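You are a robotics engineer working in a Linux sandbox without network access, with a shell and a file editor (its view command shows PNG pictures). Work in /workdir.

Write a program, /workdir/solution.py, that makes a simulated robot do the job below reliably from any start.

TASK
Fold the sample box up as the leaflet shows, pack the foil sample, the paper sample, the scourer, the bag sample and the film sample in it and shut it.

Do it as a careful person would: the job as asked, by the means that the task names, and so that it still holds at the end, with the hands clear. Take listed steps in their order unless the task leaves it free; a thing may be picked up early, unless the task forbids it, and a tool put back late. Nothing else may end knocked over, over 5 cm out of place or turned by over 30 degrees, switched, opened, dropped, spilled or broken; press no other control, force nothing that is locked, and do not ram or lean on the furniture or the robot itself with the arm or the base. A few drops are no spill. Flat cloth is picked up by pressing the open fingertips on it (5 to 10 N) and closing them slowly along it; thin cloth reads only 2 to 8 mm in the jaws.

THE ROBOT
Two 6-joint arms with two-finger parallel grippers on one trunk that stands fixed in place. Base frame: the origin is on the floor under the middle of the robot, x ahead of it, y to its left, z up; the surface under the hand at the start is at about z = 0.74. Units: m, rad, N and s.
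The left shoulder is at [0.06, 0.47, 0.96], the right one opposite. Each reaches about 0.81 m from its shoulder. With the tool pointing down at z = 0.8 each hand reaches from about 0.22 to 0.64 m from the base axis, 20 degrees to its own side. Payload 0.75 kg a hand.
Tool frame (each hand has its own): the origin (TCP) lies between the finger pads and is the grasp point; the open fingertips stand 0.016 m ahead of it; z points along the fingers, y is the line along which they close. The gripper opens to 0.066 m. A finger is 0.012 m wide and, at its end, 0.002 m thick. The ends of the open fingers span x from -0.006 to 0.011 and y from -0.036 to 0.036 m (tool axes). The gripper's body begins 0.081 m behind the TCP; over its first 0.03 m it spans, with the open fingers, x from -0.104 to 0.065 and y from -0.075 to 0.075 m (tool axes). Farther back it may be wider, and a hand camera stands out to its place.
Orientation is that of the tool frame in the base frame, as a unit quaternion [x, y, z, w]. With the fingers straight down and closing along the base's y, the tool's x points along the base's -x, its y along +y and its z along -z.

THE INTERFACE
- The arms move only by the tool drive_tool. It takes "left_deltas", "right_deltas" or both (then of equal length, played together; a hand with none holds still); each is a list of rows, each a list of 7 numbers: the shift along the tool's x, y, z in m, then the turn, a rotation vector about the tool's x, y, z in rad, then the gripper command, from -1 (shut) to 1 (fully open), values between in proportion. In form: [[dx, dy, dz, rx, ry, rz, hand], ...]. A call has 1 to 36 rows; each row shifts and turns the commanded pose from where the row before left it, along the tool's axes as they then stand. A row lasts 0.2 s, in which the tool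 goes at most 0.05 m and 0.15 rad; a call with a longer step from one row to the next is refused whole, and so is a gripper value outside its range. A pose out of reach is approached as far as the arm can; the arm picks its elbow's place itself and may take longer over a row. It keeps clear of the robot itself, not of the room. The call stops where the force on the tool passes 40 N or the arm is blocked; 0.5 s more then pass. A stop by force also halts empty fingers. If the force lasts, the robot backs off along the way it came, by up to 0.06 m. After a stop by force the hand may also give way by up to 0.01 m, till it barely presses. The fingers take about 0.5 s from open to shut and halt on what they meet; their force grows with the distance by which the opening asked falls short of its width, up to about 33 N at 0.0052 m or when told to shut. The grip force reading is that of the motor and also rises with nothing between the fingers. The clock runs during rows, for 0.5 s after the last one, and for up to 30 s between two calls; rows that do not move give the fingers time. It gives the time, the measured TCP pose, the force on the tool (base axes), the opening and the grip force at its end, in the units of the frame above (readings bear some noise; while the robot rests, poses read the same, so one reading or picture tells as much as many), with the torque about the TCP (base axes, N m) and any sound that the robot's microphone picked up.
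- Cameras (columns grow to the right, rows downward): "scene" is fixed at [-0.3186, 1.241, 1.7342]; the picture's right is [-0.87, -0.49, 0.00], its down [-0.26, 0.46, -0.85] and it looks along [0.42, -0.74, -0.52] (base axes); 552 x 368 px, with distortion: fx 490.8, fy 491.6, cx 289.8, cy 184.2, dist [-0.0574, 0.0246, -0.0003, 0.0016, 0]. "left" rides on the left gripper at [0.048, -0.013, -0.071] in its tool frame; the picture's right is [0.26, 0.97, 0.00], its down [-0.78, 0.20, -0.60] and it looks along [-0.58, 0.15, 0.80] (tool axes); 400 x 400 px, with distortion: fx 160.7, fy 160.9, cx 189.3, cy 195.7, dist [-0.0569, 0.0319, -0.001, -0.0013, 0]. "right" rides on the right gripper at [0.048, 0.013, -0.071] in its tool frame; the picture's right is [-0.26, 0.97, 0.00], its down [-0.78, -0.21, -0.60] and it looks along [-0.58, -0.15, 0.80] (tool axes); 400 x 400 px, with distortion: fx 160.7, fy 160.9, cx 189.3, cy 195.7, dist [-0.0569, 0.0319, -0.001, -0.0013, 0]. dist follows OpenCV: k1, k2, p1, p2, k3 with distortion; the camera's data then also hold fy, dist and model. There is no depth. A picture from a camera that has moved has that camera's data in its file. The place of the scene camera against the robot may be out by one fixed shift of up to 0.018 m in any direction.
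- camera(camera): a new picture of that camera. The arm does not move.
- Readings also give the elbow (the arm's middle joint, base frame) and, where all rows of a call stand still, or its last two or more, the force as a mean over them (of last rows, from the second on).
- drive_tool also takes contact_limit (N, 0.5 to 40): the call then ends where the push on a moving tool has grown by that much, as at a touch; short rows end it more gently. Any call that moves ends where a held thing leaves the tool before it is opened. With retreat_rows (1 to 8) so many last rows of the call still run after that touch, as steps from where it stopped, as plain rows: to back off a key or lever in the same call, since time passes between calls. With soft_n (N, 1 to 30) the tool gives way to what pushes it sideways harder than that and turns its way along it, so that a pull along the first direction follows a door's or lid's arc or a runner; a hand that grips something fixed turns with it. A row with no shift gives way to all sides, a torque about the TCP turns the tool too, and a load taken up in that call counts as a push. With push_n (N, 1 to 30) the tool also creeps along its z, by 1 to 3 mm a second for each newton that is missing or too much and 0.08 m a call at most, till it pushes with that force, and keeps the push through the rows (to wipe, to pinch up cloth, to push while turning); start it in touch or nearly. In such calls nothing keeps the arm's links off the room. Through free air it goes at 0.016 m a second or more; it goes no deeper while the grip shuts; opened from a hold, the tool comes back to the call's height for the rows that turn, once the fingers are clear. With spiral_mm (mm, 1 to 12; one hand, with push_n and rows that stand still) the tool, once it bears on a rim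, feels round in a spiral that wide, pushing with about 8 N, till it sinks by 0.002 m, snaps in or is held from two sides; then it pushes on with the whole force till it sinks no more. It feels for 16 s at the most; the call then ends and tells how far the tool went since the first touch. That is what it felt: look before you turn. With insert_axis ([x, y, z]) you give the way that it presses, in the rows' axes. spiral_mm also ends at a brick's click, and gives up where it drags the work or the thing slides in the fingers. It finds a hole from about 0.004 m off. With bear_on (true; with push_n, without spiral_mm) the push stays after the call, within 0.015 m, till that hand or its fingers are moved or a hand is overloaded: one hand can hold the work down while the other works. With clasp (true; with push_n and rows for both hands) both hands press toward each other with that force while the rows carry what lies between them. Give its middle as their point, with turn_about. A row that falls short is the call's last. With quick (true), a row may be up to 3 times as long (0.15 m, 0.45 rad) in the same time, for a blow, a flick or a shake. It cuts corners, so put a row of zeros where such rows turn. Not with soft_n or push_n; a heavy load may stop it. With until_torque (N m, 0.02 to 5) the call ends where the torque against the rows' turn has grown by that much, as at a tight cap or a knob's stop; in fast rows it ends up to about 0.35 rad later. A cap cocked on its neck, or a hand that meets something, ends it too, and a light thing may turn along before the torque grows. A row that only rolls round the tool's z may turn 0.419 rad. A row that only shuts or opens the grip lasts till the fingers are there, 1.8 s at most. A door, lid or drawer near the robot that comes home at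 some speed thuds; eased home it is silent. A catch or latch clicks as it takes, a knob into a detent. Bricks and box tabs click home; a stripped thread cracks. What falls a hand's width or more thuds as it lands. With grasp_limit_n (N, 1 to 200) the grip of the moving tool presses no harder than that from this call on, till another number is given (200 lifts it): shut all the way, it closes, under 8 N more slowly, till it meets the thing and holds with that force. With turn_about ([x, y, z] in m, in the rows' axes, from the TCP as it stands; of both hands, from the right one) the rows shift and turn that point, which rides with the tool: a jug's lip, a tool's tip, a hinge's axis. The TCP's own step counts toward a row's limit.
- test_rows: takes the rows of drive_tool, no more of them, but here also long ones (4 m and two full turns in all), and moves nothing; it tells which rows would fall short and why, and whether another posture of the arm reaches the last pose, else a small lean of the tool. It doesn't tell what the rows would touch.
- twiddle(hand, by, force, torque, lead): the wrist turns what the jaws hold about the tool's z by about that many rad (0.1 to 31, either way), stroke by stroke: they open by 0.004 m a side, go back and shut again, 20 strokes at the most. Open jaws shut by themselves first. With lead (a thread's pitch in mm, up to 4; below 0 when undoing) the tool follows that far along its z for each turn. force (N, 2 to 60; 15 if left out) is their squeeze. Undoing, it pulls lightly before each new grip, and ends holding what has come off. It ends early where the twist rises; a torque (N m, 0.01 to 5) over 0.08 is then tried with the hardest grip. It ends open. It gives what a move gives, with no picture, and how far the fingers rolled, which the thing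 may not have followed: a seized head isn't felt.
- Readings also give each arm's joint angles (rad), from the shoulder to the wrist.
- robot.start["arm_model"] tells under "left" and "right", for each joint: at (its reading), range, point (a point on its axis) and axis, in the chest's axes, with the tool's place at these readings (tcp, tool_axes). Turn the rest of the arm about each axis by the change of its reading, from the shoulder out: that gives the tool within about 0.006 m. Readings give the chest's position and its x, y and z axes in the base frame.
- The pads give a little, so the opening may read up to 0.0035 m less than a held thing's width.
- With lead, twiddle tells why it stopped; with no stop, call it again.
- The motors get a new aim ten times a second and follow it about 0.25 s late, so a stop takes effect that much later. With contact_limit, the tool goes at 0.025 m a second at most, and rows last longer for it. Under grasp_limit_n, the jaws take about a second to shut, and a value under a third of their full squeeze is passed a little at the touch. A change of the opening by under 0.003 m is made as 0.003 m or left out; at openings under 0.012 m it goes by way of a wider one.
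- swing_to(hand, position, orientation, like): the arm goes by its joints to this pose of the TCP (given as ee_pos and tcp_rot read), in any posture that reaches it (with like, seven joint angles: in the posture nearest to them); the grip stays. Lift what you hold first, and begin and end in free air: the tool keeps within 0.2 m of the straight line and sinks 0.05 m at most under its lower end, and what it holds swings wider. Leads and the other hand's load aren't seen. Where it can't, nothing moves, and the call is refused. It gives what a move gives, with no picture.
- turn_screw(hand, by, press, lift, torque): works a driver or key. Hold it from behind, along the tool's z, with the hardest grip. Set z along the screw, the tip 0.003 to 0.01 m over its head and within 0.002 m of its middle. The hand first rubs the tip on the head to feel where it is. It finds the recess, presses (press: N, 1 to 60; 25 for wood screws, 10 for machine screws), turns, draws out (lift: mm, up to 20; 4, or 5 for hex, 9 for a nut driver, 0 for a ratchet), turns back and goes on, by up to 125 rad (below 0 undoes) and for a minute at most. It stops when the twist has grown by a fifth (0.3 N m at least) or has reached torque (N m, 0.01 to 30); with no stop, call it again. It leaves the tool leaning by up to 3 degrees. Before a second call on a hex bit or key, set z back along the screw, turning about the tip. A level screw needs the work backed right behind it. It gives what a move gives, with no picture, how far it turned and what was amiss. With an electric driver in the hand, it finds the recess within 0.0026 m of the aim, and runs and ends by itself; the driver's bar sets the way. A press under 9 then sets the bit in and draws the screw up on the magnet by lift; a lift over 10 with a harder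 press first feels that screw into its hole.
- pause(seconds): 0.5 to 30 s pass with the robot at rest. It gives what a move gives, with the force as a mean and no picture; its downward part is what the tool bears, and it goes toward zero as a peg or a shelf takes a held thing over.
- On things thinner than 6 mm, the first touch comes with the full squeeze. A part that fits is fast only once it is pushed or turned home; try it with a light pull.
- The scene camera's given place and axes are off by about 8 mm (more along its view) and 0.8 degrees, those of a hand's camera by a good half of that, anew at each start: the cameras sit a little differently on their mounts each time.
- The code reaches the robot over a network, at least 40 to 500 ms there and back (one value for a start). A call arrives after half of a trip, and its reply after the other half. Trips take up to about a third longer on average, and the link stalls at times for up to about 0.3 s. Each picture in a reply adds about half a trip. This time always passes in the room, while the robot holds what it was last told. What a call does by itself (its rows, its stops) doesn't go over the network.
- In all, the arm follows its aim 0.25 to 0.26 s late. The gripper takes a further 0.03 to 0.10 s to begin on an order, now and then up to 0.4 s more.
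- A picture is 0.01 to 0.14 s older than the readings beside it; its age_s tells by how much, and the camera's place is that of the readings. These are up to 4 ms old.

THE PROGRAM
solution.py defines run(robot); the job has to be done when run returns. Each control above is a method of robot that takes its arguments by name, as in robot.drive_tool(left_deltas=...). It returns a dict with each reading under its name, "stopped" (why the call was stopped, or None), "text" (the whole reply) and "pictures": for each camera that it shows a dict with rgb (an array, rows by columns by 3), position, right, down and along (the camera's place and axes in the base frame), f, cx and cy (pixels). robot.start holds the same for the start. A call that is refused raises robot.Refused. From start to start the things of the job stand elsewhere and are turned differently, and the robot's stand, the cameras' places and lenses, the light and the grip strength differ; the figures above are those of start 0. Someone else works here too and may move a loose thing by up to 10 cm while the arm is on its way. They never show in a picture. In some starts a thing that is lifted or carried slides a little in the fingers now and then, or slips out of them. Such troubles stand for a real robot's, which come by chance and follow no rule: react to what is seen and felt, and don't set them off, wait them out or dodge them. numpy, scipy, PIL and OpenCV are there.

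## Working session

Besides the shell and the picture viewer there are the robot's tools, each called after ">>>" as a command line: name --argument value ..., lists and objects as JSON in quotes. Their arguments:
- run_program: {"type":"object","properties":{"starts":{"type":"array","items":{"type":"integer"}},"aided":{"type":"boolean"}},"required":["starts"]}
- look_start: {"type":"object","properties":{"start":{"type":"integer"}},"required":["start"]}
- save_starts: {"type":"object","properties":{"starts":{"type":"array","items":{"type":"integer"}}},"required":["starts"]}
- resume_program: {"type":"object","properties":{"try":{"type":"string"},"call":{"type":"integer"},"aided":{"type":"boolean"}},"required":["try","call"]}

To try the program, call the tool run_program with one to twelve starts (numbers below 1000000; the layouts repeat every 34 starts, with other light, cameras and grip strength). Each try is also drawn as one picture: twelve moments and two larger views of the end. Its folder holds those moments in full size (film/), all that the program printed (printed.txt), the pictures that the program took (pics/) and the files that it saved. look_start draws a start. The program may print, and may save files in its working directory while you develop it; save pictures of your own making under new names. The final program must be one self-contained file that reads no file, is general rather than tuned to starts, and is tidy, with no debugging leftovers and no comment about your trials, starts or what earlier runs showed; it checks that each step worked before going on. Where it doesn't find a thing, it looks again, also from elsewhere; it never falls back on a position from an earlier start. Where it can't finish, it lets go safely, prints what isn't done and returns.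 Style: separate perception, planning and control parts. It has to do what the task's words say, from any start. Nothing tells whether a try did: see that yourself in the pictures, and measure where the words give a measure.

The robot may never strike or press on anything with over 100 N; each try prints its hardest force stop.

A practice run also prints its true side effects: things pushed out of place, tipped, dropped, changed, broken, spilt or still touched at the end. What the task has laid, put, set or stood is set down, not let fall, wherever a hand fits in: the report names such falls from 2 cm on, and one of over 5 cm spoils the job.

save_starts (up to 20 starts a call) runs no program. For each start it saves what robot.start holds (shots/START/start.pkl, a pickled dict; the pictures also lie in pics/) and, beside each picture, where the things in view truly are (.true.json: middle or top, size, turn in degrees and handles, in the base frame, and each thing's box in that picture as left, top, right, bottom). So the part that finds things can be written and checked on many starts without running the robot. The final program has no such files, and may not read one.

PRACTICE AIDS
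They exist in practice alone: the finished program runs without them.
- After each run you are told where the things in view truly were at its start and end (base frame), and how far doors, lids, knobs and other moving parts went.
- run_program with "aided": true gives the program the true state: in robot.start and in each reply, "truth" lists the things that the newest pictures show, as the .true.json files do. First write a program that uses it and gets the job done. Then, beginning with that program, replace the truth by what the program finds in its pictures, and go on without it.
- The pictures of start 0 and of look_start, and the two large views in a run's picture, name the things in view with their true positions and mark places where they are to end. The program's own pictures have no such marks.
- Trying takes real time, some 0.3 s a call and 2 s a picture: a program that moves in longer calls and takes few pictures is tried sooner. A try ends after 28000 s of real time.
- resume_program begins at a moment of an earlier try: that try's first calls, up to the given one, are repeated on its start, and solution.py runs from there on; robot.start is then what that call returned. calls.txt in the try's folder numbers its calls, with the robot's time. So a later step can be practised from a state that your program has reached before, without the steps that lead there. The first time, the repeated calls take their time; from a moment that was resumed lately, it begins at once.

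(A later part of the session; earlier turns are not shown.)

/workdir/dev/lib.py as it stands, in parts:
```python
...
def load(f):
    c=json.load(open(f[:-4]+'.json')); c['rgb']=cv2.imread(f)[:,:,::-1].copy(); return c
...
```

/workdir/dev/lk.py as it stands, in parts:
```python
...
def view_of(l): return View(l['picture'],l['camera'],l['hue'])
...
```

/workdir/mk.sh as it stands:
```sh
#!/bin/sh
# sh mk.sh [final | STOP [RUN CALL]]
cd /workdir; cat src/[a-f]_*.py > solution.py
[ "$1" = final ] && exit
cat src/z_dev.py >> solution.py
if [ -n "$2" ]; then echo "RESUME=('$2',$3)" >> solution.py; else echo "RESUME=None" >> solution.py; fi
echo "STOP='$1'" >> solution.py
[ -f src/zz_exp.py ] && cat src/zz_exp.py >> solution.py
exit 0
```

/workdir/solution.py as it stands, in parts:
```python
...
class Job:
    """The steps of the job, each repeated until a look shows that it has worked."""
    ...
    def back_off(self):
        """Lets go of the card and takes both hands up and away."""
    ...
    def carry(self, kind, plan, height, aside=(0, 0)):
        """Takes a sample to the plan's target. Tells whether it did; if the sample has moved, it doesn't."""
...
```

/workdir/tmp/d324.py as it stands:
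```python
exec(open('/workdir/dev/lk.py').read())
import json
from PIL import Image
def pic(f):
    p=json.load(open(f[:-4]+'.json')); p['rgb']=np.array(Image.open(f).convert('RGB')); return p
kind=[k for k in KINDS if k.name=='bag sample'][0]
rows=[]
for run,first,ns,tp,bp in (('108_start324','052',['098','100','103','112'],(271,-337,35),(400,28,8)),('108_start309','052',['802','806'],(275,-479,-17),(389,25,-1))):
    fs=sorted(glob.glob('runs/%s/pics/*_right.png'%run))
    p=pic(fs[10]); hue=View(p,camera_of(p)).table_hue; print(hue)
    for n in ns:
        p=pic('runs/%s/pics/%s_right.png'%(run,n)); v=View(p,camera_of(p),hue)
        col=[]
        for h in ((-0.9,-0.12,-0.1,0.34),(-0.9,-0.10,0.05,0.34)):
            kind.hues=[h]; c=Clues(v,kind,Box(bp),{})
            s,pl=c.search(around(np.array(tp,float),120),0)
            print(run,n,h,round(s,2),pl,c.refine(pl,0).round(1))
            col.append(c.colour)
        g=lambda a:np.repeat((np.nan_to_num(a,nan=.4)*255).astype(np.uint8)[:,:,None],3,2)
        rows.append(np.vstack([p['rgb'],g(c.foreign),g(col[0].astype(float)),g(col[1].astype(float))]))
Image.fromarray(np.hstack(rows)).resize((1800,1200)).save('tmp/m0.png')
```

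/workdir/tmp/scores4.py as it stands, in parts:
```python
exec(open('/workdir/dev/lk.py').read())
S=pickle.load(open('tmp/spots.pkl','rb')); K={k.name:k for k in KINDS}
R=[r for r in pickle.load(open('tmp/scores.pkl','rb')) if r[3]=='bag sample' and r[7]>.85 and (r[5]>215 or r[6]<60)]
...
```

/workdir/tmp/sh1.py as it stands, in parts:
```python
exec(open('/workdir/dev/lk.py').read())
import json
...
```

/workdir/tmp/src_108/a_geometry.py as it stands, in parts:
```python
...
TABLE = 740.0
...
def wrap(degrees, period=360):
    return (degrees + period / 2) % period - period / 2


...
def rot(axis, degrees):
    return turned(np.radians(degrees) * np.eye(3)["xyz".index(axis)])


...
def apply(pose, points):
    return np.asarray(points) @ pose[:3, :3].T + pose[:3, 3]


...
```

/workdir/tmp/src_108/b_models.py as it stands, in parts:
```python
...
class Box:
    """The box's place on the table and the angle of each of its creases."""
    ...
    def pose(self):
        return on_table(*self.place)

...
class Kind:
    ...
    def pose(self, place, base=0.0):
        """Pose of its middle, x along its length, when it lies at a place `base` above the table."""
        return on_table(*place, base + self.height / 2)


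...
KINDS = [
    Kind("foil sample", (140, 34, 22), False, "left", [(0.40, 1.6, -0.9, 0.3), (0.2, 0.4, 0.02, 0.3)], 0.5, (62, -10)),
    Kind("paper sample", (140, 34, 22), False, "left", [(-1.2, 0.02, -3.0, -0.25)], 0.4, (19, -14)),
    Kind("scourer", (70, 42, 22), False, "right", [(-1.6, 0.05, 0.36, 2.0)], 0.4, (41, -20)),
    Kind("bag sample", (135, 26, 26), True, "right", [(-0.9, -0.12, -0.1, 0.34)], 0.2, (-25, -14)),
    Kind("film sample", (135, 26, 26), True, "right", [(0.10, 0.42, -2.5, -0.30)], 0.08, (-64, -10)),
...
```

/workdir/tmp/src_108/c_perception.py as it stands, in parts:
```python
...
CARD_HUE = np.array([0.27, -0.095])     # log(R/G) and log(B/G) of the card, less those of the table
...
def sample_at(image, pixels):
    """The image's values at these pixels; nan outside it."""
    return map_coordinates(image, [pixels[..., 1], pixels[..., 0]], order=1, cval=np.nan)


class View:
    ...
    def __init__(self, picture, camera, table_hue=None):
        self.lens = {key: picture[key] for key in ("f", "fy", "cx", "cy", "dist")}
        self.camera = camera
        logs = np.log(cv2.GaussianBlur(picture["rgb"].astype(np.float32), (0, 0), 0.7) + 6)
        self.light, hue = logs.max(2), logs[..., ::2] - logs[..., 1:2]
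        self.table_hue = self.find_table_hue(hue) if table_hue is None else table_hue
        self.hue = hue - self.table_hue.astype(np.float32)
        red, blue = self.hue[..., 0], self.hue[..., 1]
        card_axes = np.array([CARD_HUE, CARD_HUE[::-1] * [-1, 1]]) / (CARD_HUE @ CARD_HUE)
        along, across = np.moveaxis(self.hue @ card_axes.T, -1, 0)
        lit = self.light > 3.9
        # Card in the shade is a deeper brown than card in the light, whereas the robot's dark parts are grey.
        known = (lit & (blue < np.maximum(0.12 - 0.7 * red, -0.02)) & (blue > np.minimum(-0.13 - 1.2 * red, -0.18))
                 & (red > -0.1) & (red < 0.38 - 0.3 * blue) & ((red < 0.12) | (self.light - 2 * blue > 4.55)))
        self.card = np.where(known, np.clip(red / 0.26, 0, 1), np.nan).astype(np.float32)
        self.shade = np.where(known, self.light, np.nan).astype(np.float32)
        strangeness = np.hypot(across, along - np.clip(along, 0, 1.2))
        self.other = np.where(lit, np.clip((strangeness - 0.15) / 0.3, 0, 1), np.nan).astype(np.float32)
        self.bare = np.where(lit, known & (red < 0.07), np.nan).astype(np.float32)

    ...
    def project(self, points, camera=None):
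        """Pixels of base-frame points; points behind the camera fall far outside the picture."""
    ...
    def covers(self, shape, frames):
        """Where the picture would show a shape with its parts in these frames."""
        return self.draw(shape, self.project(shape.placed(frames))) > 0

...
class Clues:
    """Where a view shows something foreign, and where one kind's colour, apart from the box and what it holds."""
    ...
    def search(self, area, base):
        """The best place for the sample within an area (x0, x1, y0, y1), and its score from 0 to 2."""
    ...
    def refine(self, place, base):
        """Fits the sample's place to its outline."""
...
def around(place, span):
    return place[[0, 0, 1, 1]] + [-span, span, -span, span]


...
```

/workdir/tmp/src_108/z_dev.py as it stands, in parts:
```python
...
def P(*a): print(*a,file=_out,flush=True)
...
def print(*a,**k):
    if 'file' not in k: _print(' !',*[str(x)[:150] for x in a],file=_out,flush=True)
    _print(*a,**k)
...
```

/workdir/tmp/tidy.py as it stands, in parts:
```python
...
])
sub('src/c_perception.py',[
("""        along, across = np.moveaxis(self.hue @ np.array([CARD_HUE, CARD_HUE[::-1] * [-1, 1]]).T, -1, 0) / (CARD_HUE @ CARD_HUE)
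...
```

```bash
cd /workdir; cat dev/lib.py | head -20; cat > tmp/sc5.py <<'E'
exec(open('/workdir/dev/lk.py').read())
import sys, time
S=pickle.load(open('tmp/spots.pkl','rb')); K={k.name:k for k in KINDS}
def other(v,allow):
    card_axes = np.array([CARD_HUE, CARD_HUE[::-1] * [-1, 1]]) / (CARD_HUE @ CARD_HUE)
    along, across = np.moveaxis(v.hue @ card_axes.T, -1, 0)
    st=np.hypot(across-np.clip(across,-allow,0), along - np.clip(along, 0, 1.2))
    return np.where(v.light>3.9, np.clip((st - 0.15) / 0.3, 0, 1), np.nan).astype(np.float32)
res={}
part=int(sys.argv[1])
for i,s in enumerate(S):
    if i%2!=part: continue
    l=s['l']; kind=K[s['kind']]; tp=s['tp']
    v=view_of(l); box=Box(*l['box'])
    px=v.project(apply(kind.pose(tp),kind.shape.points))
    vis=np.isfinite(sample_at(v.other,px)).mean()
    if vis<.85: continue
    for allow in (0,0.35,0.6):
        v.other=other(v,allow)
        c=Clues(v,kind,box,{})
        sc,p=c.search(around(tp,120),0); q=c.refine(p,0)
        e=q-tp; e[2]=wrap(e[2],180); loc=rot('z',-tp[2])[:2,:2]@e[:2]
        m=cv2.dilate(v.covers(kind.shape,kind.pose(tp)[None]).astype(np.uint8),np.ones((21,21)))>0
        c.foreign=np.where(m,0,c.foreign); c.colour=np.where(m,0,c.colour).astype(np.float32)
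        fs,fp=c.search(around(tp,120),0)
        res.setdefault(allow,[]).append((i,KINDS.index(kind),l['tool'][2,3]-TABLE,np.linalg.norm(l['tool'][:2,3]-tp[:2]),sc,loc[0],loc[1],e[2],fs))
pickle.dump(res,open('tmp/sc5_%d.pkl'%part,'wb'))
E
cat > tmp/sc6.py <<'E'
import pickle, numpy as np
A=[pickle.load(open('tmp/sc5_%d.pkl'%k,'rb')) for k in (0,1)]
for var in A[0]:
    R=np.array(A[0][var]+A[1][var]); print('==',var)
    for k in range(5):
        for name,m in (('near',(R[:,3]<70)&(R[:,2]<215)),('far ',~((R[:,3]<70)&(R[:,2]<215)))):
            r=R[(R[:,1]==k)&m]; g=r[r[:,4]>1.3]
            q=lambda a:np.percentile(np.abs(a),[50,95,100]).round(1)
            print(k,name,len(r),'score',np.percentile(r[:,4],[0,5,50]).round(2),'along',q(g[:,5]),'across',q(g[:,6]),'yaw',q(g[:,7]),'false',np.percentile(r[:,8],[95,100]).round(2))
E
export OMP_NUM_THREADS=1; time (python3 tmp/sc5.py 0 & python3 tmp/sc5.py 1; wait); python3 tmp/sc6.py
```

```text
import glob,json,pickle,sys,time,os
exec(''.join(open(f).read() for f in sorted(glob.glob('/workdir/src/[a-f]_*.py'))))
np.set_printoptions(precision=2,suppress=True,linewidth=200)
def load(f):
    c=json.load(open(f[:-4]+'.json')); c['rgb']=cv2.imread(f)[:,:,::-1].copy(); return c
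def truth0(st):
    T={}
    for c in ('scene','left','right'):
        for t in json.load(open(f'/workdir/shots/{st%34}/pics/000_{c}.true.json'))['things']: T[t['name']]=t
    return T
def true_place(T):
    b=T['sample box']; return np.array([b['centre'][0]*1000,b['centre'][1]*1000,wrap(b['yaw']+180)])
def mount0(h):
    s=1 if h=='left' else -1
    return camera_of(dict(right=[.2563*s,.9666,0],down=[-.7763,.2052*s,-.596],along=[-.576,.1528*s,.803],position=[.0477,-.0126*s,-.0712]))
def overlay(rgb,pts,k=2,col=(255,0,0)):
    im=cv2.resize(rgb,None,fx=k,fy=k,interpolation=cv2.INTER_CUBIC) if rgb.shape[0]<=400 and k>1 else rgb.copy()
    for p in pts: cv2.circle(im,(int((p[0]+.5)*k),int((p[1]+.5)*k)),1,col,-1)
    return im
def sheet(ims,cols,size=None,out='/workdir/tmp/a.png'):
== 0
0 near 113 score [1.65 1.8  1.93] along [0.9 3.9 7.6] across [1.1 4.9 8.9] yaw [0.3 0.6 0.8] false [0.88 0.93]
0 far  87 score [1.39 1.8  1.9 ] along [1.2 4.1 9.3] across [1.8 5.  6.5] yaw [0.4 1.5 1.7] false [0.94 0.96]
1 near 139 score [1.78 1.81 1.9 ] along [ 1.9  5.1 15. ] across [ 2.   6.3 13.2] yaw [0.6 2.  5.2] false [0.75 0.94]
1 far  45 score [1.63 1.67 1.85] along [ 2.1  7.6 28.4] across [ 1.9  8.8 10.2] yaw [1.6 4.1 5.1] false [0.94 0.96]
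2 near 77 score [1.71 1.78 1.91] along [ 2.1  6.5 13.4] across [1.8 5.5 7.5] yaw [0.4 1.7 3.3] false [0.67 0.85]
2 far  128 score [1.6  1.66 1.81] along [ 2.2 18.2 19.9] across [ 2.   7.9 11.5] yaw [ 0.8 86.6 89.5] false [0.64 0.66]
3 near 169 score [1.34 1.39 1.65] along [ 2.  23.7 67. ] across [ 0.9  6.3 23.6] yaw [ 0.6  7.8 40.9] false [0.71 0.81]
3 far  88 score [1.36 1.39 1.66] along [ 4.1 57.2 64.8] across [ 0.9  8.1 17.5] yaw [ 0.7 44.4 48.7] false [0.87 0.92]
4 near 131 score [1.5  1.65 1.77] along [ 2.5  8.9 11.9] across [1.  2.3 4.2] yaw [0.5 2.6 6.6] false [1.23 1.39]
4 far  94 score [0.68 1.63 1.81] along [ 2.8 12.5 14.8] across [0.9 3.7 5.7] yaw [0.4 0.9 1.6] false [0.63 0.72]
== 0.35
0 near 113 score [1.64 1.83 1.94] along [0.9 3.9 7.6] across [1.1 4.8 9. ] yaw [0.3 0.6 0.8] false [0.88 0.93]
0 far  87 score [1.39 1.83 1.91] along [1.2 4.  7. ] across [1.8 5.  6.5] yaw [0.4 1.4 1.8] false [0.92 0.97]
1 near 139 score [1.72 1.79 1.91] along [ 1.6  4.4 16.9] across [ 1.5  5.  11.4] yaw [0.4 1.3 2.4] false [0.79 0.95]
1 far  45 score [1.62 1.66 1.83] along [ 1.7  4.7 27.9] across [1.2 8.3 9.2] yaw [ 0.9  3.2 15.8] false [0.93 0.96]
2 near 77 score [1.74 1.86 1.93] along [ 2.2  6.3 13.3] across [1.9 6.  7.4] yaw [0.5 1.7 3.2] false [0.63 0.75]
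2 far  128 score [1.62 1.7  1.83] along [ 2.2 18.2 19.9] across [ 1.8  8.4 11.9] yaw [ 0.8 88.4 89.4] false [0.59 0.66]
3 near 169 score [1.54 1.57 1.7 ] along [ 1.9  9.7 14.5] across [ 0.7  3.9 10.1] yaw [0.4 1.  1.5] false [0.71 0.89]
3 far  88 score [1.58 1.6  1.73] along [ 3.5  7.3 13.6] across [0.7 1.7 5.7] yaw [0.4 1.2 1.5] false [0.93 0.95]
4 near 131 score [1.67 1.71 1.76] along [ 2.5 10.1 12.1] across [0.7 2.4 3.4] yaw [0.3 1.  5.6] false [1.16 1.38]
4 far  94 score [0.68 1.63 1.77] along [ 2.8 12.8 21.6] across [0.8 3.2 5.2] yaw [0.3 1.5 2.2] false [0.62 0.72]
== 0.6
0 near 113 score [1.64 1.83 1.94] along [0.9 3.9 7.6] across [1.1 4.8 9. ] yaw [0.3 0.6 0.8] false [0.87 0.96]
0 far  87 score [1.39 1.84 1.91] along [1.2 4.  7. ] across [1.9 5.  6.5] yaw [0.4 1.4 1.8] false [0.9  0.97]
1 near 139 score [1.66 1.74 1.89] along [ 1.5  4.3 19.6] across [ 1.1  4.4 10.8] yaw [0.3 1.1 1.6] false [0.78 0.95]
1 far  45 score [1.57 1.63 1.85] along [ 1.8  4.2 28.4] across [1.2 8.3 9.1] yaw [ 0.6  2.1 17.9] false [0.93 0.96]
2 near 77 score [1.73 1.85 1.91] along [ 2.2  6.3 13.3] across [1.9 6.  7.4] yaw [0.5 1.7 3.2] false [0.63 0.75]
2 far  128 score [1.62 1.7  1.82] along [ 2.1 18.2 19.9] across [ 1.8  8.4 11.9] yaw [ 0.8 88.4 89.4] false [0.59 0.66]
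3 near 169 score [1.54 1.58 1.7 ] along [ 1.9  9.7 14.5] across [ 0.7  3.9 10.1] yaw [0.4 1.  1.6] false [0.71 0.89]
3 far  88 score [1.58 1.6  1.74] along [ 3.5  7.3 13.6] across [0.7 1.7 5.7] yaw [0.4 1.2 1.6] false [0.93 0.95]
4 near 131 score [1.64 1.67 1.73] along [ 2.4  9.  11.8] across [0.8 2.2 3.2] yaw [0.4 1.  1.9] false [1.08 1.14]
4 far  94 score [0.68 1.58 1.73] along [ 2.8 11.7 16.5] across [0.7 3.3 5.6] yaw [0.3 1.4 2.1] false [0.61 0.72]
real	4m7.140s
user	8m1.899s
sys	0m2.613s
```

```bash
cd /workdir; python3 - <<'E'
p='src/c_perception.py'; s=open(p).read()
old="""        strangeness = np.hypot(across, along - np.clip(along, 0, 1.2))
"""
new="""        # Neither table nor card: off the line between their hues, and not merely deepened by shade.
        strangeness = np.hypot(across - np.clip(across, -0.6, 0), along - np.clip(along, 0, 1.2))
"""
assert old in s
open(p,'w').write(s.replace(old,new))
E
grep -n "\.other\b" src/*.py | grep -v "self.other(" ; python3 tmp/d324.py | grep -v "0.05, 0.34"; python3 - <<'E'
import pickle, numpy as np
A=[pickle.load(open('/workdir/tmp/sc5_%d.pkl'%k,'rb')) for k in (0,1)]
R=np.array(A[0][0.6]+A[1][0.6]); np.set_printoptions(precision=1,suppress=True,linewidth=160)
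print(R[(np.abs(R[:,7])>5)|(np.abs(R[:,5])>14)|(R[:,4]<1.45)])
E
```

```text
src/c_perception.py:43:        self.other = np.where(lit, np.clip((strangeness - 0.15) / 0.3, 0, 1), np.nan).astype(np.float32)
src/c_perception.py:246:        self.foreign = np.where(known, 0, view.other)
[-0.1  -0.21]
108_start324 098 (-0.9, -0.12, -0.1, 0.34) 1.64 [ 263. -349.   36.] [ 261.7 -349.5   34.6]
108_start324 100 (-0.9, -0.12, -0.1, 0.34) 1.64 [ 263. -349.   36.] [ 262.4 -348.7   34.6]
108_start324 103 (-0.9, -0.12, -0.1, 0.34) 1.64 [ 259. -349.   36.] [ 259.1 -350.4   34.2]
108_start324 112 (-0.9, -0.12, -0.1, 0.34) 1.64 [ 263. -349.   36.] [ 257.6 -351.5   34. ]
[-0.11 -0.17]
108_start309 802 (-0.9, -0.12, -0.1, 0.34) 1.5 [ 267. -471.  162.] [ 267.2 -471.   160.9]
108_start309 806 (-0.9, -0.12, -0.1, 0.34) 1.52 [ 275. -471.  162.] [ 274.  -469.8  161. ]
[[   0.     2.   267.   206.7    1.7   -0.1    0.7    6.4    0.5]
 [  30.     1.    62.4    3.3    1.8   19.6   -1.6    0.4    0.5]
 [ 206.     2.    62.1  328.6    1.7   18.3   10.4  -82.2    0.6]
 [ 234.     2.   267.1  212.3    1.7   18.5    7.   -88.6    0.6]
 [ 330.     2.   255.4  242.3    1.7  -14.2   11.9   87.8    0.5]
 [ 452.     2.   171.2  164.5    1.8   -3.3   -1.5   -9.4    0.5]
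 [ 524.     4.    62.7  195.7    1.6   15.8   -0.5   -0.4    0.4]
 [ 622.     3.    65.3   18.9    1.7  -14.5   -2.4    0.2    0.6]
 [ 788.     2.   256.8   66.6    1.9  -14.6   -4.3    0.5    0.5]
 [ 798.     2.   174.3  114.4    1.9  -15.3   -4.9    0.7    0.5]
 [ 804.     2.   168.6   98.1    1.9  -14.9   -5.     0.4    0.5]
 [ 812.     4.    61.5  286.9    1.    -3.7   -2.5   -0.     0.6]
 [ 852.     4.    64.5  265.4    0.7   -3.8  -85.8   -9.2    0.7]
 [1262.     2.   267.1  202.7    1.7   -5.2   -2.2  -66.2    0.5]
 [1474.     2.   266.1  236.4    1.7  -17.     8.5  -88.6    0.5]
 [ 203.     2.    64.3  328.     1.6   19.1    0.5  -35.2    0.6]
 [ 321.     2.   267.1  235.4    1.7  -16.3    8.8  -88.1    0.4]
 [ 333.     2.   264.7  185.4    1.8    0.6   -0.1    7.8    0.5]
 [ 369.     2.   266.6  237.2    1.7  -17.9    9.2   81.8    0.5]
 [ 385.     1.    63.   327.7    1.7  -28.4   -7.2   17.9    0. ]
 [ 433.     2.   267.3  242.5    1.8   19.8   -0.6   89.3    0.5]
 [ 567.     4.    62.5  187.8    1.6   16.5   -0.3   -0.5    0.4]
 [ 699.     2.   267.1  212.3    1.7    1.5    2.3    6.8    0.6]
 [ 785.     2.   266.7  153.9    1.8  -16.1   -4.6   -2.8    0.5]
 [ 801.     2.    61.   114.6    1.8  -11.5    1.4  -21.3    0.5]
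 [ 843.     0.   268.1  171.6    1.4   -0.1    5.1   -0.7    0.7]
 [ 877.     2.   267.5  241.     1.8   19.9   -1.1   89.4    0.5]
 [ 993.     2.   266.5  230.8    1.7   16.    10.5  -89.2    0.5]
 [1153.     2.   267.4  242.2    1.7   19.6   -3.6   83.     0.5]
 [1193.     2.   267.   189.2    1.7   19.4    6.3   89.2    0.5]
 [1313.     2.   266.7  208.     1.7  -17.6   10.2  -89.2    0.6]]
```

```bash
cd /workdir; cat > src/zz_exp.py <<'E'

_spot=Job.spot
def _spot2(self,arm,kind):
    r=_spot(self,arm,kind); t=_T.get(kind.name)
    if t:
        e=self.lying[kind]-[*np.array(t['centre'][:2])*1000,t['yaw']]; e[2]=wrap(e[2],180)
        P('   spot',kind.name[:4],'off %.0f'%r,'err',np.round(e).astype(int))
    return r
Job.spot=_spot2
_clear=Job.clear_space
def _clear2(self):
    _clear(self)
    for kind in KINDS[2:]:
        for n in range(4):
            plan=self.plan(kind,[self.lying[kind]],True)
            if plan is None: P('   NOPLAN',kind.name); break
            try:
                if self.carry(kind,plan,70): break
                P('   AGAIN',kind.name)
            except Trouble as e:
                P('   TROUBLE',e); self.back_off()
Job.clear_space=_clear2
E
sh mk.sh "place the blank"; python3 -m py_compile solution.py && echo ok
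```

```text
ok
```

>>> run_program --starts '[309,324,1003,1038,1057,1091]' --aided true

```text
start 309: the program ran to its end; ended at 214 s after 146 calls; force stops 0; side effects: none; picture: runs/109_start309/film.png
truly, at the start (base frame, m): sample box middle [0.34, -0.067, 0.741], turned 172.0 degrees; foil sample middle [0.304, 0.271, 0.751], turned 126.0 degrees; sample box inside top [0.34, -0.069, 0.743], turned 172.0 degrees; paper sample middle [0.644, 0.222, 0.751], turned -25.0 degrees; scourer middle [0.477, -0.569, 0.751], turned 58.0 degrees; bag sample middle [0.275, -0.479, 0.753], turned -17.0 degrees; film sample middle [0.516, -0.475, 0.753], turned -4.0 degrees; sample box front wall middle [0.356, 0.049, 0.741], turned to -0.0 degrees (shut 90.0, open 0.0); sample box wall top middle [0.36, 0.079, 0.741], turned to -0.0 degrees (shut 90.0, open 0.0); sample box inner wall middle [0.364, 0.109, 0.741], turned to -0.0 degrees (shut 90.0, open 0.0); sample box right front ear middle [0.22, 0.065, 0.741], turned to -0.0 degrees (shut 90.0, open 0.0); sample box left front ear middle [0.491, 0.028, 0.741], turned to -0.0 degrees (shut 90.0, open 0.0); sample box lid flap middle [0.295, -0.399, 0.741], turned to 0.0 degrees (shut 90.0, open 0.0); sample box lid middle [0.309, -0.293, 0.741], turned to 0.0 degrees (shut 90.0, open 0.0); sample box right side middle [0.205, -0.049, 0.741], turned to 0.0 degrees (shut 90.0, open 0.0); sample box left side middle [0.476, -0.086, 0.741], turned to 0.0 degrees (shut 90.0, open 0.0)
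truly, at the end (base frame, m): sample box middle [0.34, -0.067, 0.741], turned 172.0 degrees; foil sample middle [0.36, 0.327, 0.751], turned 149.0 degrees; sample box inside top [0.34, -0.069, 0.743], turned 172.0 degrees; paper sample middle [0.48, 0.356, 0.751], turned 149.0 degrees; scourer middle [0.478, -0.567, 0.751], turned 58.0 degrees; bag sample middle [0.272, -0.479, 0.753], turned -17.0 degrees; film sample middle [0.517, -0.475, 0.753], turned -3.0 degrees; sample box left lid wing middle [0.434, -0.314, 0.741], turned to 0.0 degrees (shut 90.0, open 0.0); sample box lid flap middle [0.295, -0.399, 0.741], turned to 0.0 degrees (shut 90.0, open 0.0); sample box inner wall middle [0.364, 0.109, 0.741], turned to -0.0 degrees (shut 90.0, open 0.0); sample box lid middle [0.309, -0.293, 0.741], turned to 0.0 degrees (shut 90.0, open 0.0); sample box left back ear middle [0.46, -0.2, 0.741], turned to 0.0 degrees (shut 90.0, open 0.0); sample box wall top middle [0.36, 0.079, 0.741], turned to -0.0 degrees (shut 90.0, open 0.0); sample box front wall middle [0.356, 0.049, 0.741], turned to -0.0 degrees (shut 90.0, open 0.0); guide bar middle [0.539, 0.569, 0.751], turned 0.0 degrees; sample box right front ear middle [0.22, 0.065, 0.741], turned to -0.0 degrees (shut 90.0, open 0.0)
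truly, parts that move: sample box front wall turns from 90 (shut) to 0 (open) degrees: -0 at the start, -0 to -0 on the way, -0 at the end; sample box wall top turns from 90 (shut) to 0 (open) degrees: -0 at the start, -0 to -0 on the way, -0 at the end; sample box inner wall turns from 90 (shut) to 0 (open) degrees: -0 at the start, -0 to -0 on the way, -0 at the end; sample box right front ear turns from 90 (shut) to 0 (open) degrees: -0 at the start, -0 to -0 on the way, -0 at the end; sample box left front ear turns from 90 (shut) to 0 (open) degrees: -0 at the start, -0 to -0 on the way, -0 at the end; sample box lid flap turns from 90 (shut) to 0 (open) degrees: 0 at the start, 0 to 0 on the way, 0 at the end; sample box lid turns from 90 (shut) to 0 (open) degrees: 0 at the start, 0 to 0 on the way, 0 at the end; sample box right side turns from 90 (shut) to 0 (open) degrees: 0 at the start, 0 to 0 on the way, 0 at the end

start 324: the program ran to its end; ended at 281 s after 167 calls; force stops 0; side effects: none; picture: runs/109_start324/film.png
truly, at the start (base frame, m): sample box middle [0.4, 0.028, 0.741], turned -172.0 degrees; foil sample middle [0.333, 0.429, 0.751], turned 132.0 degrees; sample box inside top [0.4, 0.027, 0.743], turned -172.0 degrees; paper sample middle [0.471, 0.324, 0.751], turned 123.0 degrees; scourer middle [0.42, -0.413, 0.751], turned -25.0 degrees; bag sample middle [0.271, -0.337, 0.753], turned 35.0 degrees; film sample middle [0.577, -0.333, 0.753], turned 19.0 degrees; sample box right side middle [0.265, 0.01, 0.741], turned to 0.0 degrees (shut 90.0, open 0.0); sample box right front ear middle [0.25, 0.124, 0.741], turned to -0.0 degrees (shut 90.0, open 0.0); sample box right lid wing middle [0.306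, -0.218, 0.741], turned to 0.0 degrees (shut 90.0, open 0.0); sample box lid middle [0.43, -0.198, 0.741], turned to 0.0 degrees (shut 90.0, open 0.0); sample box front wall middle [0.385, 0.144, 0.741], turned to -0.0 degrees (shut 90.0, open 0.0); sample box wall top middle [0.38, 0.175, 0.741], turned to -0.0 degrees (shut 90.0, open 0.0); sample box lid flap middle [0.445, -0.304, 0.741], turned to 0.0 degrees (shut 90.0, open 0.0); sample box inner wall middle [0.376, 0.205, 0.741], turned to -0.0 degrees (shut 90.0, open 0.0); sample box right back ear middle [0.28, -0.104, 0.741], turned to 0.0 degrees (shut 90.0, open 0.0)
truly, at the end (base frame, m): sample box middle [0.4, 0.028, 0.741], turned -172.0 degrees; foil sample middle [0.333, 0.429, 0.751], turned 132.0 degrees; sample box inside top [0.4, 0.027, 0.743], turned -172.0 degrees; paper sample middle [0.473, 0.421, 0.751], turned 121.0 degrees; scourer middle [0.418, -0.41, 0.751], turned -24.0 degrees; bag sample middle [0.332, -0.452, 0.753], turned -29.0 degrees; film sample middle [0.496, -0.479, 0.753], turned 30.0 degrees; sample box lid flap middle [0.445, -0.304, 0.741], turned to 0.0 degrees (shut 90.0, open 0.0); sample box inner wall middle [0.376, 0.205, 0.741], turned to -0.0 degrees (shut 90.0, open 0.0); sample box front wall middle [0.385, 0.144, 0.741], turned to -0.0 degrees (shut 90.0, open 0.0); sample box right front ear middle [0.25, 0.124, 0.741], turned to -0.0 degrees (shut 90.0, open 0.0); sample box lid middle [0.43, -0.198, 0.741], turned to 0.0 degrees (shut 90.0, open 0.0); sample box left lid wing middle [0.556, -0.185, 0.741], turned to 0.0 degrees (shut 90.0, open 0.0); sample box right lid wing middle [0.306, -0.218, 0.741], turned to 0.0 degrees (shut 90.0, open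 0.0); sample box right side middle [0.265, 0.01, 0.741], turned to 0.0 degrees (shut 90.0, open 0.0); sample box left side middle [0.536, 0.046, 0.741], turned to 0.0 degrees (shut 90.0, open 0.0)
truly, parts that move: sample box right side turns from 90 (shut) to 0 (open) degrees: 0 at the start, 0 to 0 on the way, 0 at the end; sample box right front ear turns from 90 (shut) to 0 (open) degrees: -0 at the start, -0 to -0 on the way, -0 at the end; sample box right lid wing turns from 90 (shut) to 0 (open) degrees: 0 at the start, 0 to 0 on the way, 0 at the end; sample box lid turns from 90 (shut) to 0 (open) degrees: 0 at the start, 0 to 0 on the way, 0 at the end; sample box front wall turns from 90 (shut) to 0 (open) degrees: -0 at the start, -0 to -0 on the way, -0 at the end; sample box wall top turns from 90 (shut) to 0 (open) degrees: -0 at the start, -0 to -0 on the way, -0 at the end; sample box lid flap turns from 90 (shut) to 0 (open) degrees: 0 at the start, 0 to 0 on the way, 0 at the end; sample box inner wall turns from 90 (shut) to 0 (open) degrees: -0 at the start, -0 to -0 on the way, -0 at the end

start 1003: the program ran to its end; ended at 268 s after 146 calls; force stops 0; side effects: none; picture: runs/109_start1003/film.png
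truly, at the start (base frame, m): sample box middle [0.409, 0.051, 0.741], turned -177.0 degrees; foil sample middle [0.383, 0.307, 0.751], turned -9.0 degrees; sample box inside top [0.409, 0.049, 0.743], turned -177.0 degrees; paper sample middle [0.472, 0.426, 0.751], turned -175.0 degrees; scourer middle [0.436, -0.513, 0.751], turned -113.0 degrees; bag sample middle [0.315, -0.364, 0.753], turned 2.0 degrees; film sample middle [0.511, -0.367, 0.753], turned 20.0 degrees; sample box right side middle [0.272, 0.044, 0.741], turned to 0.0 degrees (shut 90.0, open 0.0); sample box front wall middle [0.403, 0.167, 0.741], turned to -0.0 degrees (shut 90.0, open 0.0); sample box right front ear middle [0.267, 0.159, 0.741], turned to -0.0 degrees (shut 90.0, open 0.0); sample box wall top middle [0.402, 0.198, 0.741], turned to -0.0 degrees (shut 90.0, open 0.0); sample box back wall middle [0.414, -0.066, 0.741], turned to -0.0 degrees (shut 90.0, open 0.0); sample box right back ear middle [0.278, -0.071, 0.741], turned to 0.0 degrees (shut 90.0, open 0.0); sample box inner wall middle [0.4, 0.228, 0.741], turned to -0.0 degrees (shut 90.0, open 0.0); sample box left side middle [0.545, 0.057, 0.741], turned to 0.0 degrees (shut 90.0, open 0.0); sample box left front ear middle [0.54, 0.172, 0.741], turned to -0.0 degrees (shut 90.0, open 0.0)
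truly, at the end (base frame, m): sample box middle [0.409, 0.051, 0.741], turned -177.0 degrees; foil sample middle [0.383, 0.307, 0.751], turned -9.0 degrees; sample box inside top [0.409, 0.049, 0.743], turned -177.0 degrees; paper sample middle [0.472, 0.426, 0.751], turned -175.0 degrees; scourer middle [0.433, -0.514, 0.751], turned -113.0 degrees; bag sample middle [0.346, -0.415, 0.753], turned 0.0 degrees; film sample middle [0.528, -0.427, 0.753], turned 0.0 degrees; sample box lid flap middle [0.424, -0.284, 0.741], turned to 0.0 degrees (shut 90.0, open 0.0); sample box inner wall middle [0.4, 0.228, 0.741], turned to -0.0 degrees (shut 90.0, open 0.0); sample box left lid wing middle [0.545, -0.175, 0.741], turned to 0.0 degrees (shut 90.0, open 0.0); sample box right front ear middle [0.267, 0.159, 0.741], turned to -0.0 degrees (shut 90.0, open 0.0); sample box lid middle [0.419, -0.177, 0.741], turned to 0.0 degrees (shut 90.0, open 0.0); sample box left front ear middle [0.54, 0.172, 0.741], turned to -0.0 degrees (shut 90.0, open 0.0); sample box right lid wing middle [0.294, -0.187, 0.741], turned to 0.0 degrees (shut 90.0, open 0.0); sample box right side middle [0.272, 0.044, 0.741], turned to 0.0 degrees (shut 90.0, open 0.0); leaflet middle [0.77, -0.109, 0.873], turned -103.0 degrees
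truly, parts that move: sample box right side turns from 90 (shut) to 0 (open) degrees: 0 at the start, 0 to 0 on the way, 0 at the end; sample box front wall turns from 90 (shut) to 0 (open) degrees: -0 at the start, -0 to -0 on the way, -0 at the end; sample box right front ear turns from 90 (shut) to 0 (open) degrees: -0 at the start, -0 to -0 on the way, -0 at the end; sample box wall top turns from 90 (shut) to 0 (open) degrees: -0 at the start, -0 to -0 on the way, -0 at the end; sample box back wall turns from 90 (shut) to 0 (open) degrees: -0 at the start, -0 to -0 on the way, -0 at the end; sample box right back ear turns from 90 (shut) to 0 (open) degrees: 0 at the start, 0 to 0 on the way, 0 at the end; sample box inner wall turns from 90 (shut) to 0 (open) degrees: -0 at the start, -0 to -0 on the way, -0 at the end; sample box left side turns from 90 (shut) to 0 (open) degrees: 0 at the start, 0 to 0 on the way, 0 at the end

start 1038: the program ran to its end; ended at 295 s after 167 calls; force stops 0; side effects: none; picture: runs/109_start1038/film.png
truly, at the start (base frame, m): sample box middle [0.4, 0.028, 0.741], turned -172.0 degrees; foil sample middle [0.333, 0.429, 0.751], turned 132.0 degrees; sample box inside top [0.4, 0.027, 0.743], turned -172.0 degrees; paper sample middle [0.471, 0.324, 0.751], turned 123.0 degrees; scourer middle [0.42, -0.413, 0.751], turned -25.0 degrees; bag sample middle [0.271, -0.337, 0.753], turned 35.0 degrees; film sample middle [0.577, -0.333, 0.753], turned 19.0 degrees; sample box lid middle [0.43, -0.198, 0.741], turned to 0.0 degrees (shut 90.0, open 0.0); sample box right lid wing middle [0.306, -0.218, 0.741], turned to 0.0 degrees (shut 90.0, open 0.0); sample box back wall middle [0.416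, -0.087, 0.741], turned to -0.0 degrees (shut 90.0, open 0.0); sample box right back ear middle [0.28, -0.104, 0.741], turned to 0.0 degrees (shut 90.0, open 0.0); sample box front wall middle [0.385, 0.144, 0.741], turned to -0.0 degrees (shut 90.0, open 0.0); sample box lid flap middle [0.445, -0.304, 0.741], turned to 0.0 degrees (shut 90.0, open 0.0); sample box right side middle [0.265, 0.01, 0.741], turned to 0.0 degrees (shut 90.0, open 0.0); sample box right front ear middle [0.25, 0.124, 0.741], turned to -0.0 degrees (shut 90.0, open 0.0); sample box wall top middle [0.38, 0.175, 0.741], turned to -0.0 degrees (shut 90.0, open 0.0)
truly, at the end (base frame, m): sample box middle [0.4, 0.028, 0.741], turned -172.0 degrees; foil sample middle [0.333, 0.429, 0.751], turned 132.0 degrees; sample box inside top [0.4, 0.027, 0.743], turned -172.0 degrees; paper sample middle [0.473, 0.419, 0.751], turned 120.0 degrees; scourer middle [0.422, -0.413, 0.751], turned -25.0 degrees; bag sample middle [0.336, -0.455, 0.753], turned -30.0 degrees; film sample middle [0.495, -0.487, 0.753], turned 31.0 degrees; sample box lid flap middle [0.445, -0.304, 0.741], turned to 0.0 degrees (shut 90.0, open 0.0); sample box inner wall middle [0.376, 0.205, 0.741], turned to -0.0 degrees (shut 90.0, open 0.0); sample box front wall middle [0.385, 0.144, 0.741], turned to -0.0 degrees (shut 90.0, open 0.0); sample box right front ear middle [0.25, 0.124, 0.741], turned to -0.0 degrees (shut 90.0, open 0.0); sample box left front ear middle [0.52, 0.16, 0.741], turned to -0.0 degrees (shut 90.0, open 0.0); sample box lid middle [0.43, -0.198, 0.741], turned to 0.0 degrees (shut 90.0, open 0.0); sample box left lid wing middle [0.556, -0.185, 0.741], turned to 0.0 degrees (shut 90.0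, open 0.0); sample box right lid wing middle [0.306, -0.218, 0.741], turned to 0.0 degrees (shut 90.0, open 0.0); sample box right side middle [0.265, 0.01, 0.741], turned to 0.0 degrees (shut 90.0, open 0.0)
truly, parts that move: sample box lid turns from 90 (shut) to 0 (open) degrees: 0 at the start, 0 to 0 on the way, 0 at the end; sample box right lid wing turns from 90 (shut) to 0 (open) degrees: 0 at the start, 0 to 0 on the way, 0 at the end; sample box back wall turns from 90 (shut) to 0 (open) degrees: -0 at the start, -0 to -0 on the way, -0 at the end; sample box right back ear turns from 90 (shut) to 0 (open) degrees: 0 at the start, 0 to 0 on the way, 0 at the end; sample box front wall turns from 90 (shut) to 0 (open) degrees: -0 at the start, -0 to -0 on the way, -0 at the end; sample box lid flap turns from 90 (shut) to 0 (open) degrees: 0 at the start, 0 to 0 on the way, 0 at the end; sample box right side turns from 90 (shut) to 0 (open) degrees: 0 at the start, 0 to 0 on the way, 0 at the end; sample box right front ear turns from 90 (shut) to 0 (open) degrees: -0 at the start, -0 to -0 on the way, -0 at the end

start 1057: the program ran to its end; ended at 230 s after 141 calls; force stops 0; side effects: none; picture: runs/109_start1057/film.png
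truly, at the start (base frame, m): sample box middle [0.34, -0.067, 0.741], turned 172.0 degrees; foil sample middle [0.304, 0.271, 0.751], turned 126.0 degrees; sample box inside top [0.34, -0.069, 0.743], turned 172.0 degrees; paper sample middle [0.644, 0.222, 0.751], turned -25.0 degrees; scourer middle [0.477, -0.569, 0.751], turned 58.0 degrees; bag sample middle [0.275, -0.479, 0.753], turned -17.0 degrees; film sample middle [0.516, -0.475, 0.753], turned -4.0 degrees; sample box front wall middle [0.356, 0.049, 0.741], turned to -0.0 degrees (shut 90.0, open 0.0); sample box wall top middle [0.36, 0.079, 0.741], turned to -0.0 degrees (shut 90.0, open 0.0); sample box inner wall middle [0.364, 0.109, 0.741], turned to -0.0 degrees (shut 90.0, open 0.0); sample box right front ear middle [0.22, 0.065, 0.741], turned to -0.0 degrees (shut 90.0, open 0.0); sample box left front ear middle [0.491, 0.028, 0.741], turned to -0.0 degrees (shut 90.0, open 0.0); sample box lid middle [0.309, -0.293, 0.741], turned to 0.0 degrees (shut 90.0, open 0.0); sample box right side middle [0.205, -0.049, 0.741], turned to 0.0 degrees (shut 90.0, open 0.0); sample box left side middle [0.476, -0.086, 0.741], turned to 0.0 degrees (shut 90.0, open 0.0); sample box lid flap middle [0.295, -0.399, 0.741], turned to 0.0 degrees (shut 90.0, open 0.0)
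truly, at the end (base frame, m): sample box middle [0.34, -0.067, 0.741], turned 172.0 degrees; foil sample middle [0.361, 0.326, 0.751], turned 149.0 degrees; sample box inside top [0.34, -0.069, 0.743], turned 172.0 degrees; paper sample middle [0.644, 0.222, 0.751], turned -23.0 degrees; scourer middle [0.479, -0.568, 0.751], turned 58.0 degrees; bag sample middle [0.273, -0.479, 0.753], turned -17.0 degrees; film sample middle [0.515, -0.476, 0.753], turned -4.0 degrees; sample box left lid wing middle [0.434, -0.314, 0.741], turned to 0.0 degrees (shut 90.0, open 0.0); sample box lid flap middle [0.295, -0.399, 0.741], turned to 0.0 degrees (shut 90.0, open 0.0); sample box inner wall middle [0.364, 0.109, 0.741], turned to -0.0 degrees (shut 90.0, open 0.0); sample box lid middle [0.309, -0.293, 0.741], turned to 0.0 degrees (shut 90.0, open 0.0); sample box left back ear middle [0.46, -0.2, 0.741], turned to 0.0 degrees (shut 90.0, open 0.0); sample box wall top middle [0.36, 0.079, 0.741], turned to -0.0 degrees (shut 90.0, open 0.0); sample box front wall middle [0.356, 0.049, 0.741], turned to -0.0 degrees (shut 90.0, open 0.0); guide bar middle [0.539, 0.569, 0.751], turned 0.0 degrees; sample box right front ear middle [0.22, 0.065, 0.741], turned to -0.0 degrees (shut 90.0, open 0.0)
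truly, parts that move: sample box front wall turns from 90 (shut) to 0 (open) degrees: -0 at the start, -0 to -0 on the way, -0 at the end; sample box wall top turns from 90 (shut) to 0 (open) degrees: -0 at the start, -0 to -0 on the way, -0 at the end; sample box inner wall turns from 90 (shut) to 0 (open) degrees: -0 at the start, -0 to -0 on the way, -0 at the end; sample box right front ear turns from 90 (shut) to 0 (open) degrees: -0 at the start, -0 to -0 on the way, -0 at the end; sample box left front ear turns from 90 (shut) to 0 (open) degrees: -0 at the start, -0 to -0 on the way, -0 at the end; sample box lid turns from 90 (shut) to 0 (open) degrees: 0 at the start, 0 to 0 on the way, 0 at the end; sample box right side turns from 90 (shut) to 0 (open) degrees: 0 at the start, 0 to 0 on the way, 0 at the end; sample box left side turns from 90 (shut) to 0 (open) degrees: 0 at the start, 0 to 0 on the way, 0 at the end
Backing off: the paper sample has slipped out

start 1091: the program ran to its end; ended at 252 s after 146 calls; force stops 0; side effects: none; picture: runs/109_start1091/film.png
truly, at the start (base frame, m): sample box middle [0.34, -0.067, 0.741], turned 172.0 degrees; foil sample middle [0.304, 0.271, 0.751], turned 126.0 degrees; sample box inside top [0.34, -0.069, 0.743], turned 172.0 degrees; paper sample middle [0.644, 0.222, 0.751], turned -25.0 degrees; scourer middle [0.477, -0.569, 0.751], turned 58.0 degrees; bag sample middle [0.275, -0.479, 0.753], turned -17.0 degrees; film sample middle [0.516, -0.475, 0.753], turned -4.0 degrees; sample box front wall middle [0.356, 0.049, 0.741], turned to -0.0 degrees (shut 90.0, open 0.0); sample box lid middle [0.309, -0.293, 0.741], turned to 0.0 degrees (shut 90.0, open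 0.0); sample box right front ear middle [0.22, 0.065, 0.741], turned to -0.0 degrees (shut 90.0, open 0.0); sample box wall top middle [0.36, 0.079, 0.741], turned to -0.0 degrees (shut 90.0, open 0.0); sample box right side middle [0.205, -0.049, 0.741], turned to 0.0 degrees (shut 90.0, open 0.0); sample box left lid wing middle [0.434, -0.314, 0.741], turned to 0.0 degrees (shut 90.0, open 0.0); sample box inner wall middle [0.364, 0.109, 0.741], turned to -0.0 degrees (shut 90.0, open 0.0); sample box lid flap middle [0.295, -0.399, 0.741], turned to 0.0 degrees (shut 90.0, open 0.0); sample box back wall middle [0.324, -0.183, 0.741], turned to -0.0 degrees (shut 90.0, open 0.0)
truly, at the end (base frame, m): sample box middle [0.34, -0.067, 0.741], turned 172.0 degrees; foil sample middle [0.362, 0.325, 0.751], turned 149.0 degrees; sample box inside top [0.34, -0.069, 0.743], turned 172.0 degrees; paper sample middle [0.48, 0.354, 0.751], turned 149.0 degrees; scourer middle [0.476, -0.568, 0.751], turned 57.0 degrees; film sample middle [0.517, -0.474, 0.753], turned -3.0 degrees; sample box left lid wing middle [0.434, -0.314, 0.741], turned to 0.0 degrees (shut 90.0, open 0.0); sample box lid flap middle [0.295, -0.399, 0.741], turned to 0.0 degrees (shut 90.0, open 0.0); sample box inner wall middle [0.364, 0.109, 0.741], turned to -0.0 degrees (shut 90.0, open 0.0); sample box lid middle [0.309, -0.293, 0.741], turned to 0.0 degrees (shut 90.0, open 0.0); sample box left back ear middle [0.46, -0.2, 0.741], turned to 0.0 degrees (shut 90.0, open 0.0); sample box wall top middle [0.36, 0.079, 0.741], turned to -0.0 degrees (shut 90.0, open 0.0); sample box front wall middle [0.356, 0.049, 0.741], turned to -0.0 degrees (shut 90.0, open 0.0); guide bar middle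 [0.539, 0.569, 0.751], turned 0.0 degrees; sample box right front ear middle [0.22, 0.065, 0.741], turned to -0.0 degrees (shut 90.0, open 0.0); sample box back wall middle [0.324, -0.183, 0.741], turned to -0.0 degrees (shut 90.0, open 0.0)
truly, parts that move: sample box front wall turns from 90 (shut) to 0 (open) degrees: -0 at the start, -0 to -0 on the way, -0 at the end; sample box lid turns from 90 (shut) to 0 (open) degrees: 0 at the start, 0 to 0 on the way, 0 at the end; sample box right front ear turns from 90 (shut) to 0 (open) degrees: -0 at the start, -0 to -0 on the way, -0 at the end; sample box wall top turns from 90 (shut) to 0 (open) degrees: -0 at the start, -0 to -0 on the way, -0 at the end; sample box right side turns from 90 (shut) to 0 (open) degrees: 0 at the start, 0 to 0 on the way, 0 at the end; sample box left lid wing turns from 90 (shut) to 0 (open) degrees: 0 at the start, 0 to 0 on the way, 0 at the end; sample box inner wall turns from 90 (shut) to 0 (open) degrees: -0 at the start, -0 to -0 on the way, -0 at the end; sample box lid flap turns from 90 (shut) to 0 (open) degrees: 0 at the start, 0 to 0 on the way, 0 at the end
```

```bash
cd /workdir; for r in 309 324 1003 1038 1057 1091; do echo "== $r"; grep -v -E "^[0-9]+ #|cal|^end" runs/109_start$r/out.txt | cut -c1-110 | tr -s ' ' | tr '\n' ';' | sed 's/ spot//g; s/err//g; s/pick_up//g; s/sample//g'; echo; done
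```

```text
== 309
 sc[9 5 0] ba[ 5 2 181] fi[ 8 4 181] fo[-4 3 1] pa[ -1 8 182]; pape off 3  [-1 6 0]; pape off 2  [1 6 1]; #62  paper  g33.0; pape off 10  [ 9 -1 1]; foil off 2  [-2 2 0]; foil off 1  [-1 2 0]; #81  foil  g33.0; foil off 3  [-3 3 0]; scou off 3  [7 4 1]; scou off 2  [8 5 1]; #101  scourer g41.1; bag off 3  [8 3 0]; bag off 1  [9 2 0]; #119  bag  g25.2; film off 1  [9 5 1]; film off 0  [9 5 1]; #137  film  g24.8;
== 324
 sc[ 7 2 181] ba[ 2 -1 -1] fi[5 1 0] fo[6 1 0] pa[ 6 -1 1]; film off 1  [7 2 0]; film off 1  [7 2 1]; #63  film  g25.5; film off 1  [7 2 0]; bag off 4  [ 5 1 -1]; bag off 3  [ 3 0 -1]; #82  bag  g24.9; bag off 1  [8 1 1]; pape off 2  [8 0 0]; pape off 1  [7 0 0]; #102  paper  g33.0; pape off 0  [ 7 -1 -1]; scou off 4  [ 7 -2 1]; scou off 2  [ 6 -1 1]; #122  scourer g41.1; bag off 0  [8 1 1]; bag off 2  [6 1 0]; #140  bag  g25.2; film off 0  [7 2 0]; film off 3  [5 0 1]; #158  film  g25.5;
== 1003
 sc[-10 -5 180] ba[-8 -4 0] fi[-7 -7 0] fo[ -1 -4 179] pa[ 0 -7 179]; film off 2  [-6 -6 0]; film off 1  [-5 -6 0]; #63  film  g25.5; film off 5  [-6 -5 -1]; bag off 3  [-6 -4 0]; bag off 2  [-4 -4 0]; #82  bag  g25.3; bag off 0  [-6 -4 0]; scou off 1  [-11 -5 1]; scou off 3  [-9 -4 -1]; #101  scourer g41.3; bag off 0  [-6 -4 0]; bag off 1  [-5 -4 0]; #119  bag  g25.3; film off 0  [-7 -6 -1]; film off 1  [-6 -6 -1]; #137  film  g25.5;
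== 1038
 sc[ 8 1 180] ba[ 4 -1 -1] fi[6 0 0] fo[8 0 0] pa[ 8 -1 0]; film off 2  [8 1 0]; film off 1  [9 1 0]; #63  film  g25.5; film off 2  [8 1 1]; bag off 3  [7 1 0]; bag off 3  [ 4 0 -2]; #82  bag  g25.3; bag off 5  [8 0 0]; pape off 1  [9 0 0]; pape off 1  [9 0 0]; #102  paper  g33.4; pape off 2  [ 8 0 -1]; scou off 4  [ 7 -3 1]; scou off 3  [6 0 0]; #122  scourer g41.2; bag off 0  [8 0 0]; bag off 1  [8 0 0]; #140  bag  g25.3; film off 0  [8 1 1]; film off 1  [8 1 0]; #158  film  g25.5;
== 1057
 sc[11 7 0] ba[ 8 4 181] fi[ 11 6 181] fo[-2 4 1] pa[ 0 9 182]; pape off 2  [0 7 0]; pape off 3  [3 7 1]; #62  paper  g33.0; #63 STOP stopped in row 3 (left hand): the held thing left the tool; the commanded pose is now the measured ; ! Backing off: the paper  has slipped out; foil off 2  [0 4 0]; foil off 1  [0 4 0]; #76  foil  g33.1; foil off 1  [-1 5 1]; scou off 2  [9 5 1]; scou off 1  [10 6 0]; #96  scourer g41.1; bag off 2  [10 4 1]; bag off 1  [11 4 0]; #114  bag  g25.1; film off 0  [10 6 1]; film off 1  [11 6 1]; #132  film  g25.4;
== 1091
 sc[10 6 0] ba[ 7 4 181] fi[ 9 6 181] fo[-3 3 1] pa[ -1 9 182]; pape off 2  [-1 7 0]; pape off 2  [1 7 1]; #62  paper  g33.1; pape off 2  [2 5 1]; foil off 2  [-1 3 0]; foil off 0  [-1 3 0]; #81  foil  g33.2; foil off 1  [-3 5 1]; scou off 3  [7 5 1]; scou off 2  [8 7 1]; #101  scourer g41.2; bag off 2  [9 4 1]; bag off 0  [10 4 1]; #119  bag  g25.2; film off 1  [10 6 1]; film off 0  [10 6 1]; #137  film  g25.4;
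```

```bash
cd /workdir; sed -n '/^def opening_for/,$p' src/e_moves2.py | head -120; grep -n "^def " src/e_moves2.py src/e_moves.py
```

```text
src/e_moves2.py:8:def pick_up(arm, kind, pose):
src/e_moves2.py:20:def set_down(arm, pose, height, aside=(0, 0)):
src/e_moves.py:9:def hold_down(arm, box, hold):
src/e_moves.py:18:def drag(box, place, spots, press=16):
src/e_moves.py:45:def lift(arm, box, name, along, flip, top, squeeze, inset=None):
src/e_moves.py:115:def overfold(arm, holder, box, name, along, flip, top, lean=0):
src/e_moves.py:133:def crease_flap(arm, box, top=112):
src/e_moves.py:146:def ear_direction(name, angle):
src/e_moves.py:151:def ear_root(name):
src/e_moves.py:155:def twist_ear(arm, box, name, top=145):
src/e_moves.py:191:def nip_ear(arm, box, name, flip, lean, nip=8):
src/e_moves.py:216:def front_slope(box):
src/e_moves.py:221:def turn_inner_wall(arm, box):
src/e_moves.py:234:def hoist_front_wall(arm, box, top=58):
src/e_moves.py:251:def roll_front_wall(arm, box):
src/e_moves.py:293:def latch_front_wall(pincher, presser, box):
src/e_moves.py:323:def shift_box(arm, box, place):
src/e_moves.py:340:def lid_point(angle, out, up=0.0):
src/e_moves.py:346:def hoist_back_wall(arm, box, top=62):
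src/e_moves.py:367:def shut_lid(tucker, raiser, box):
```

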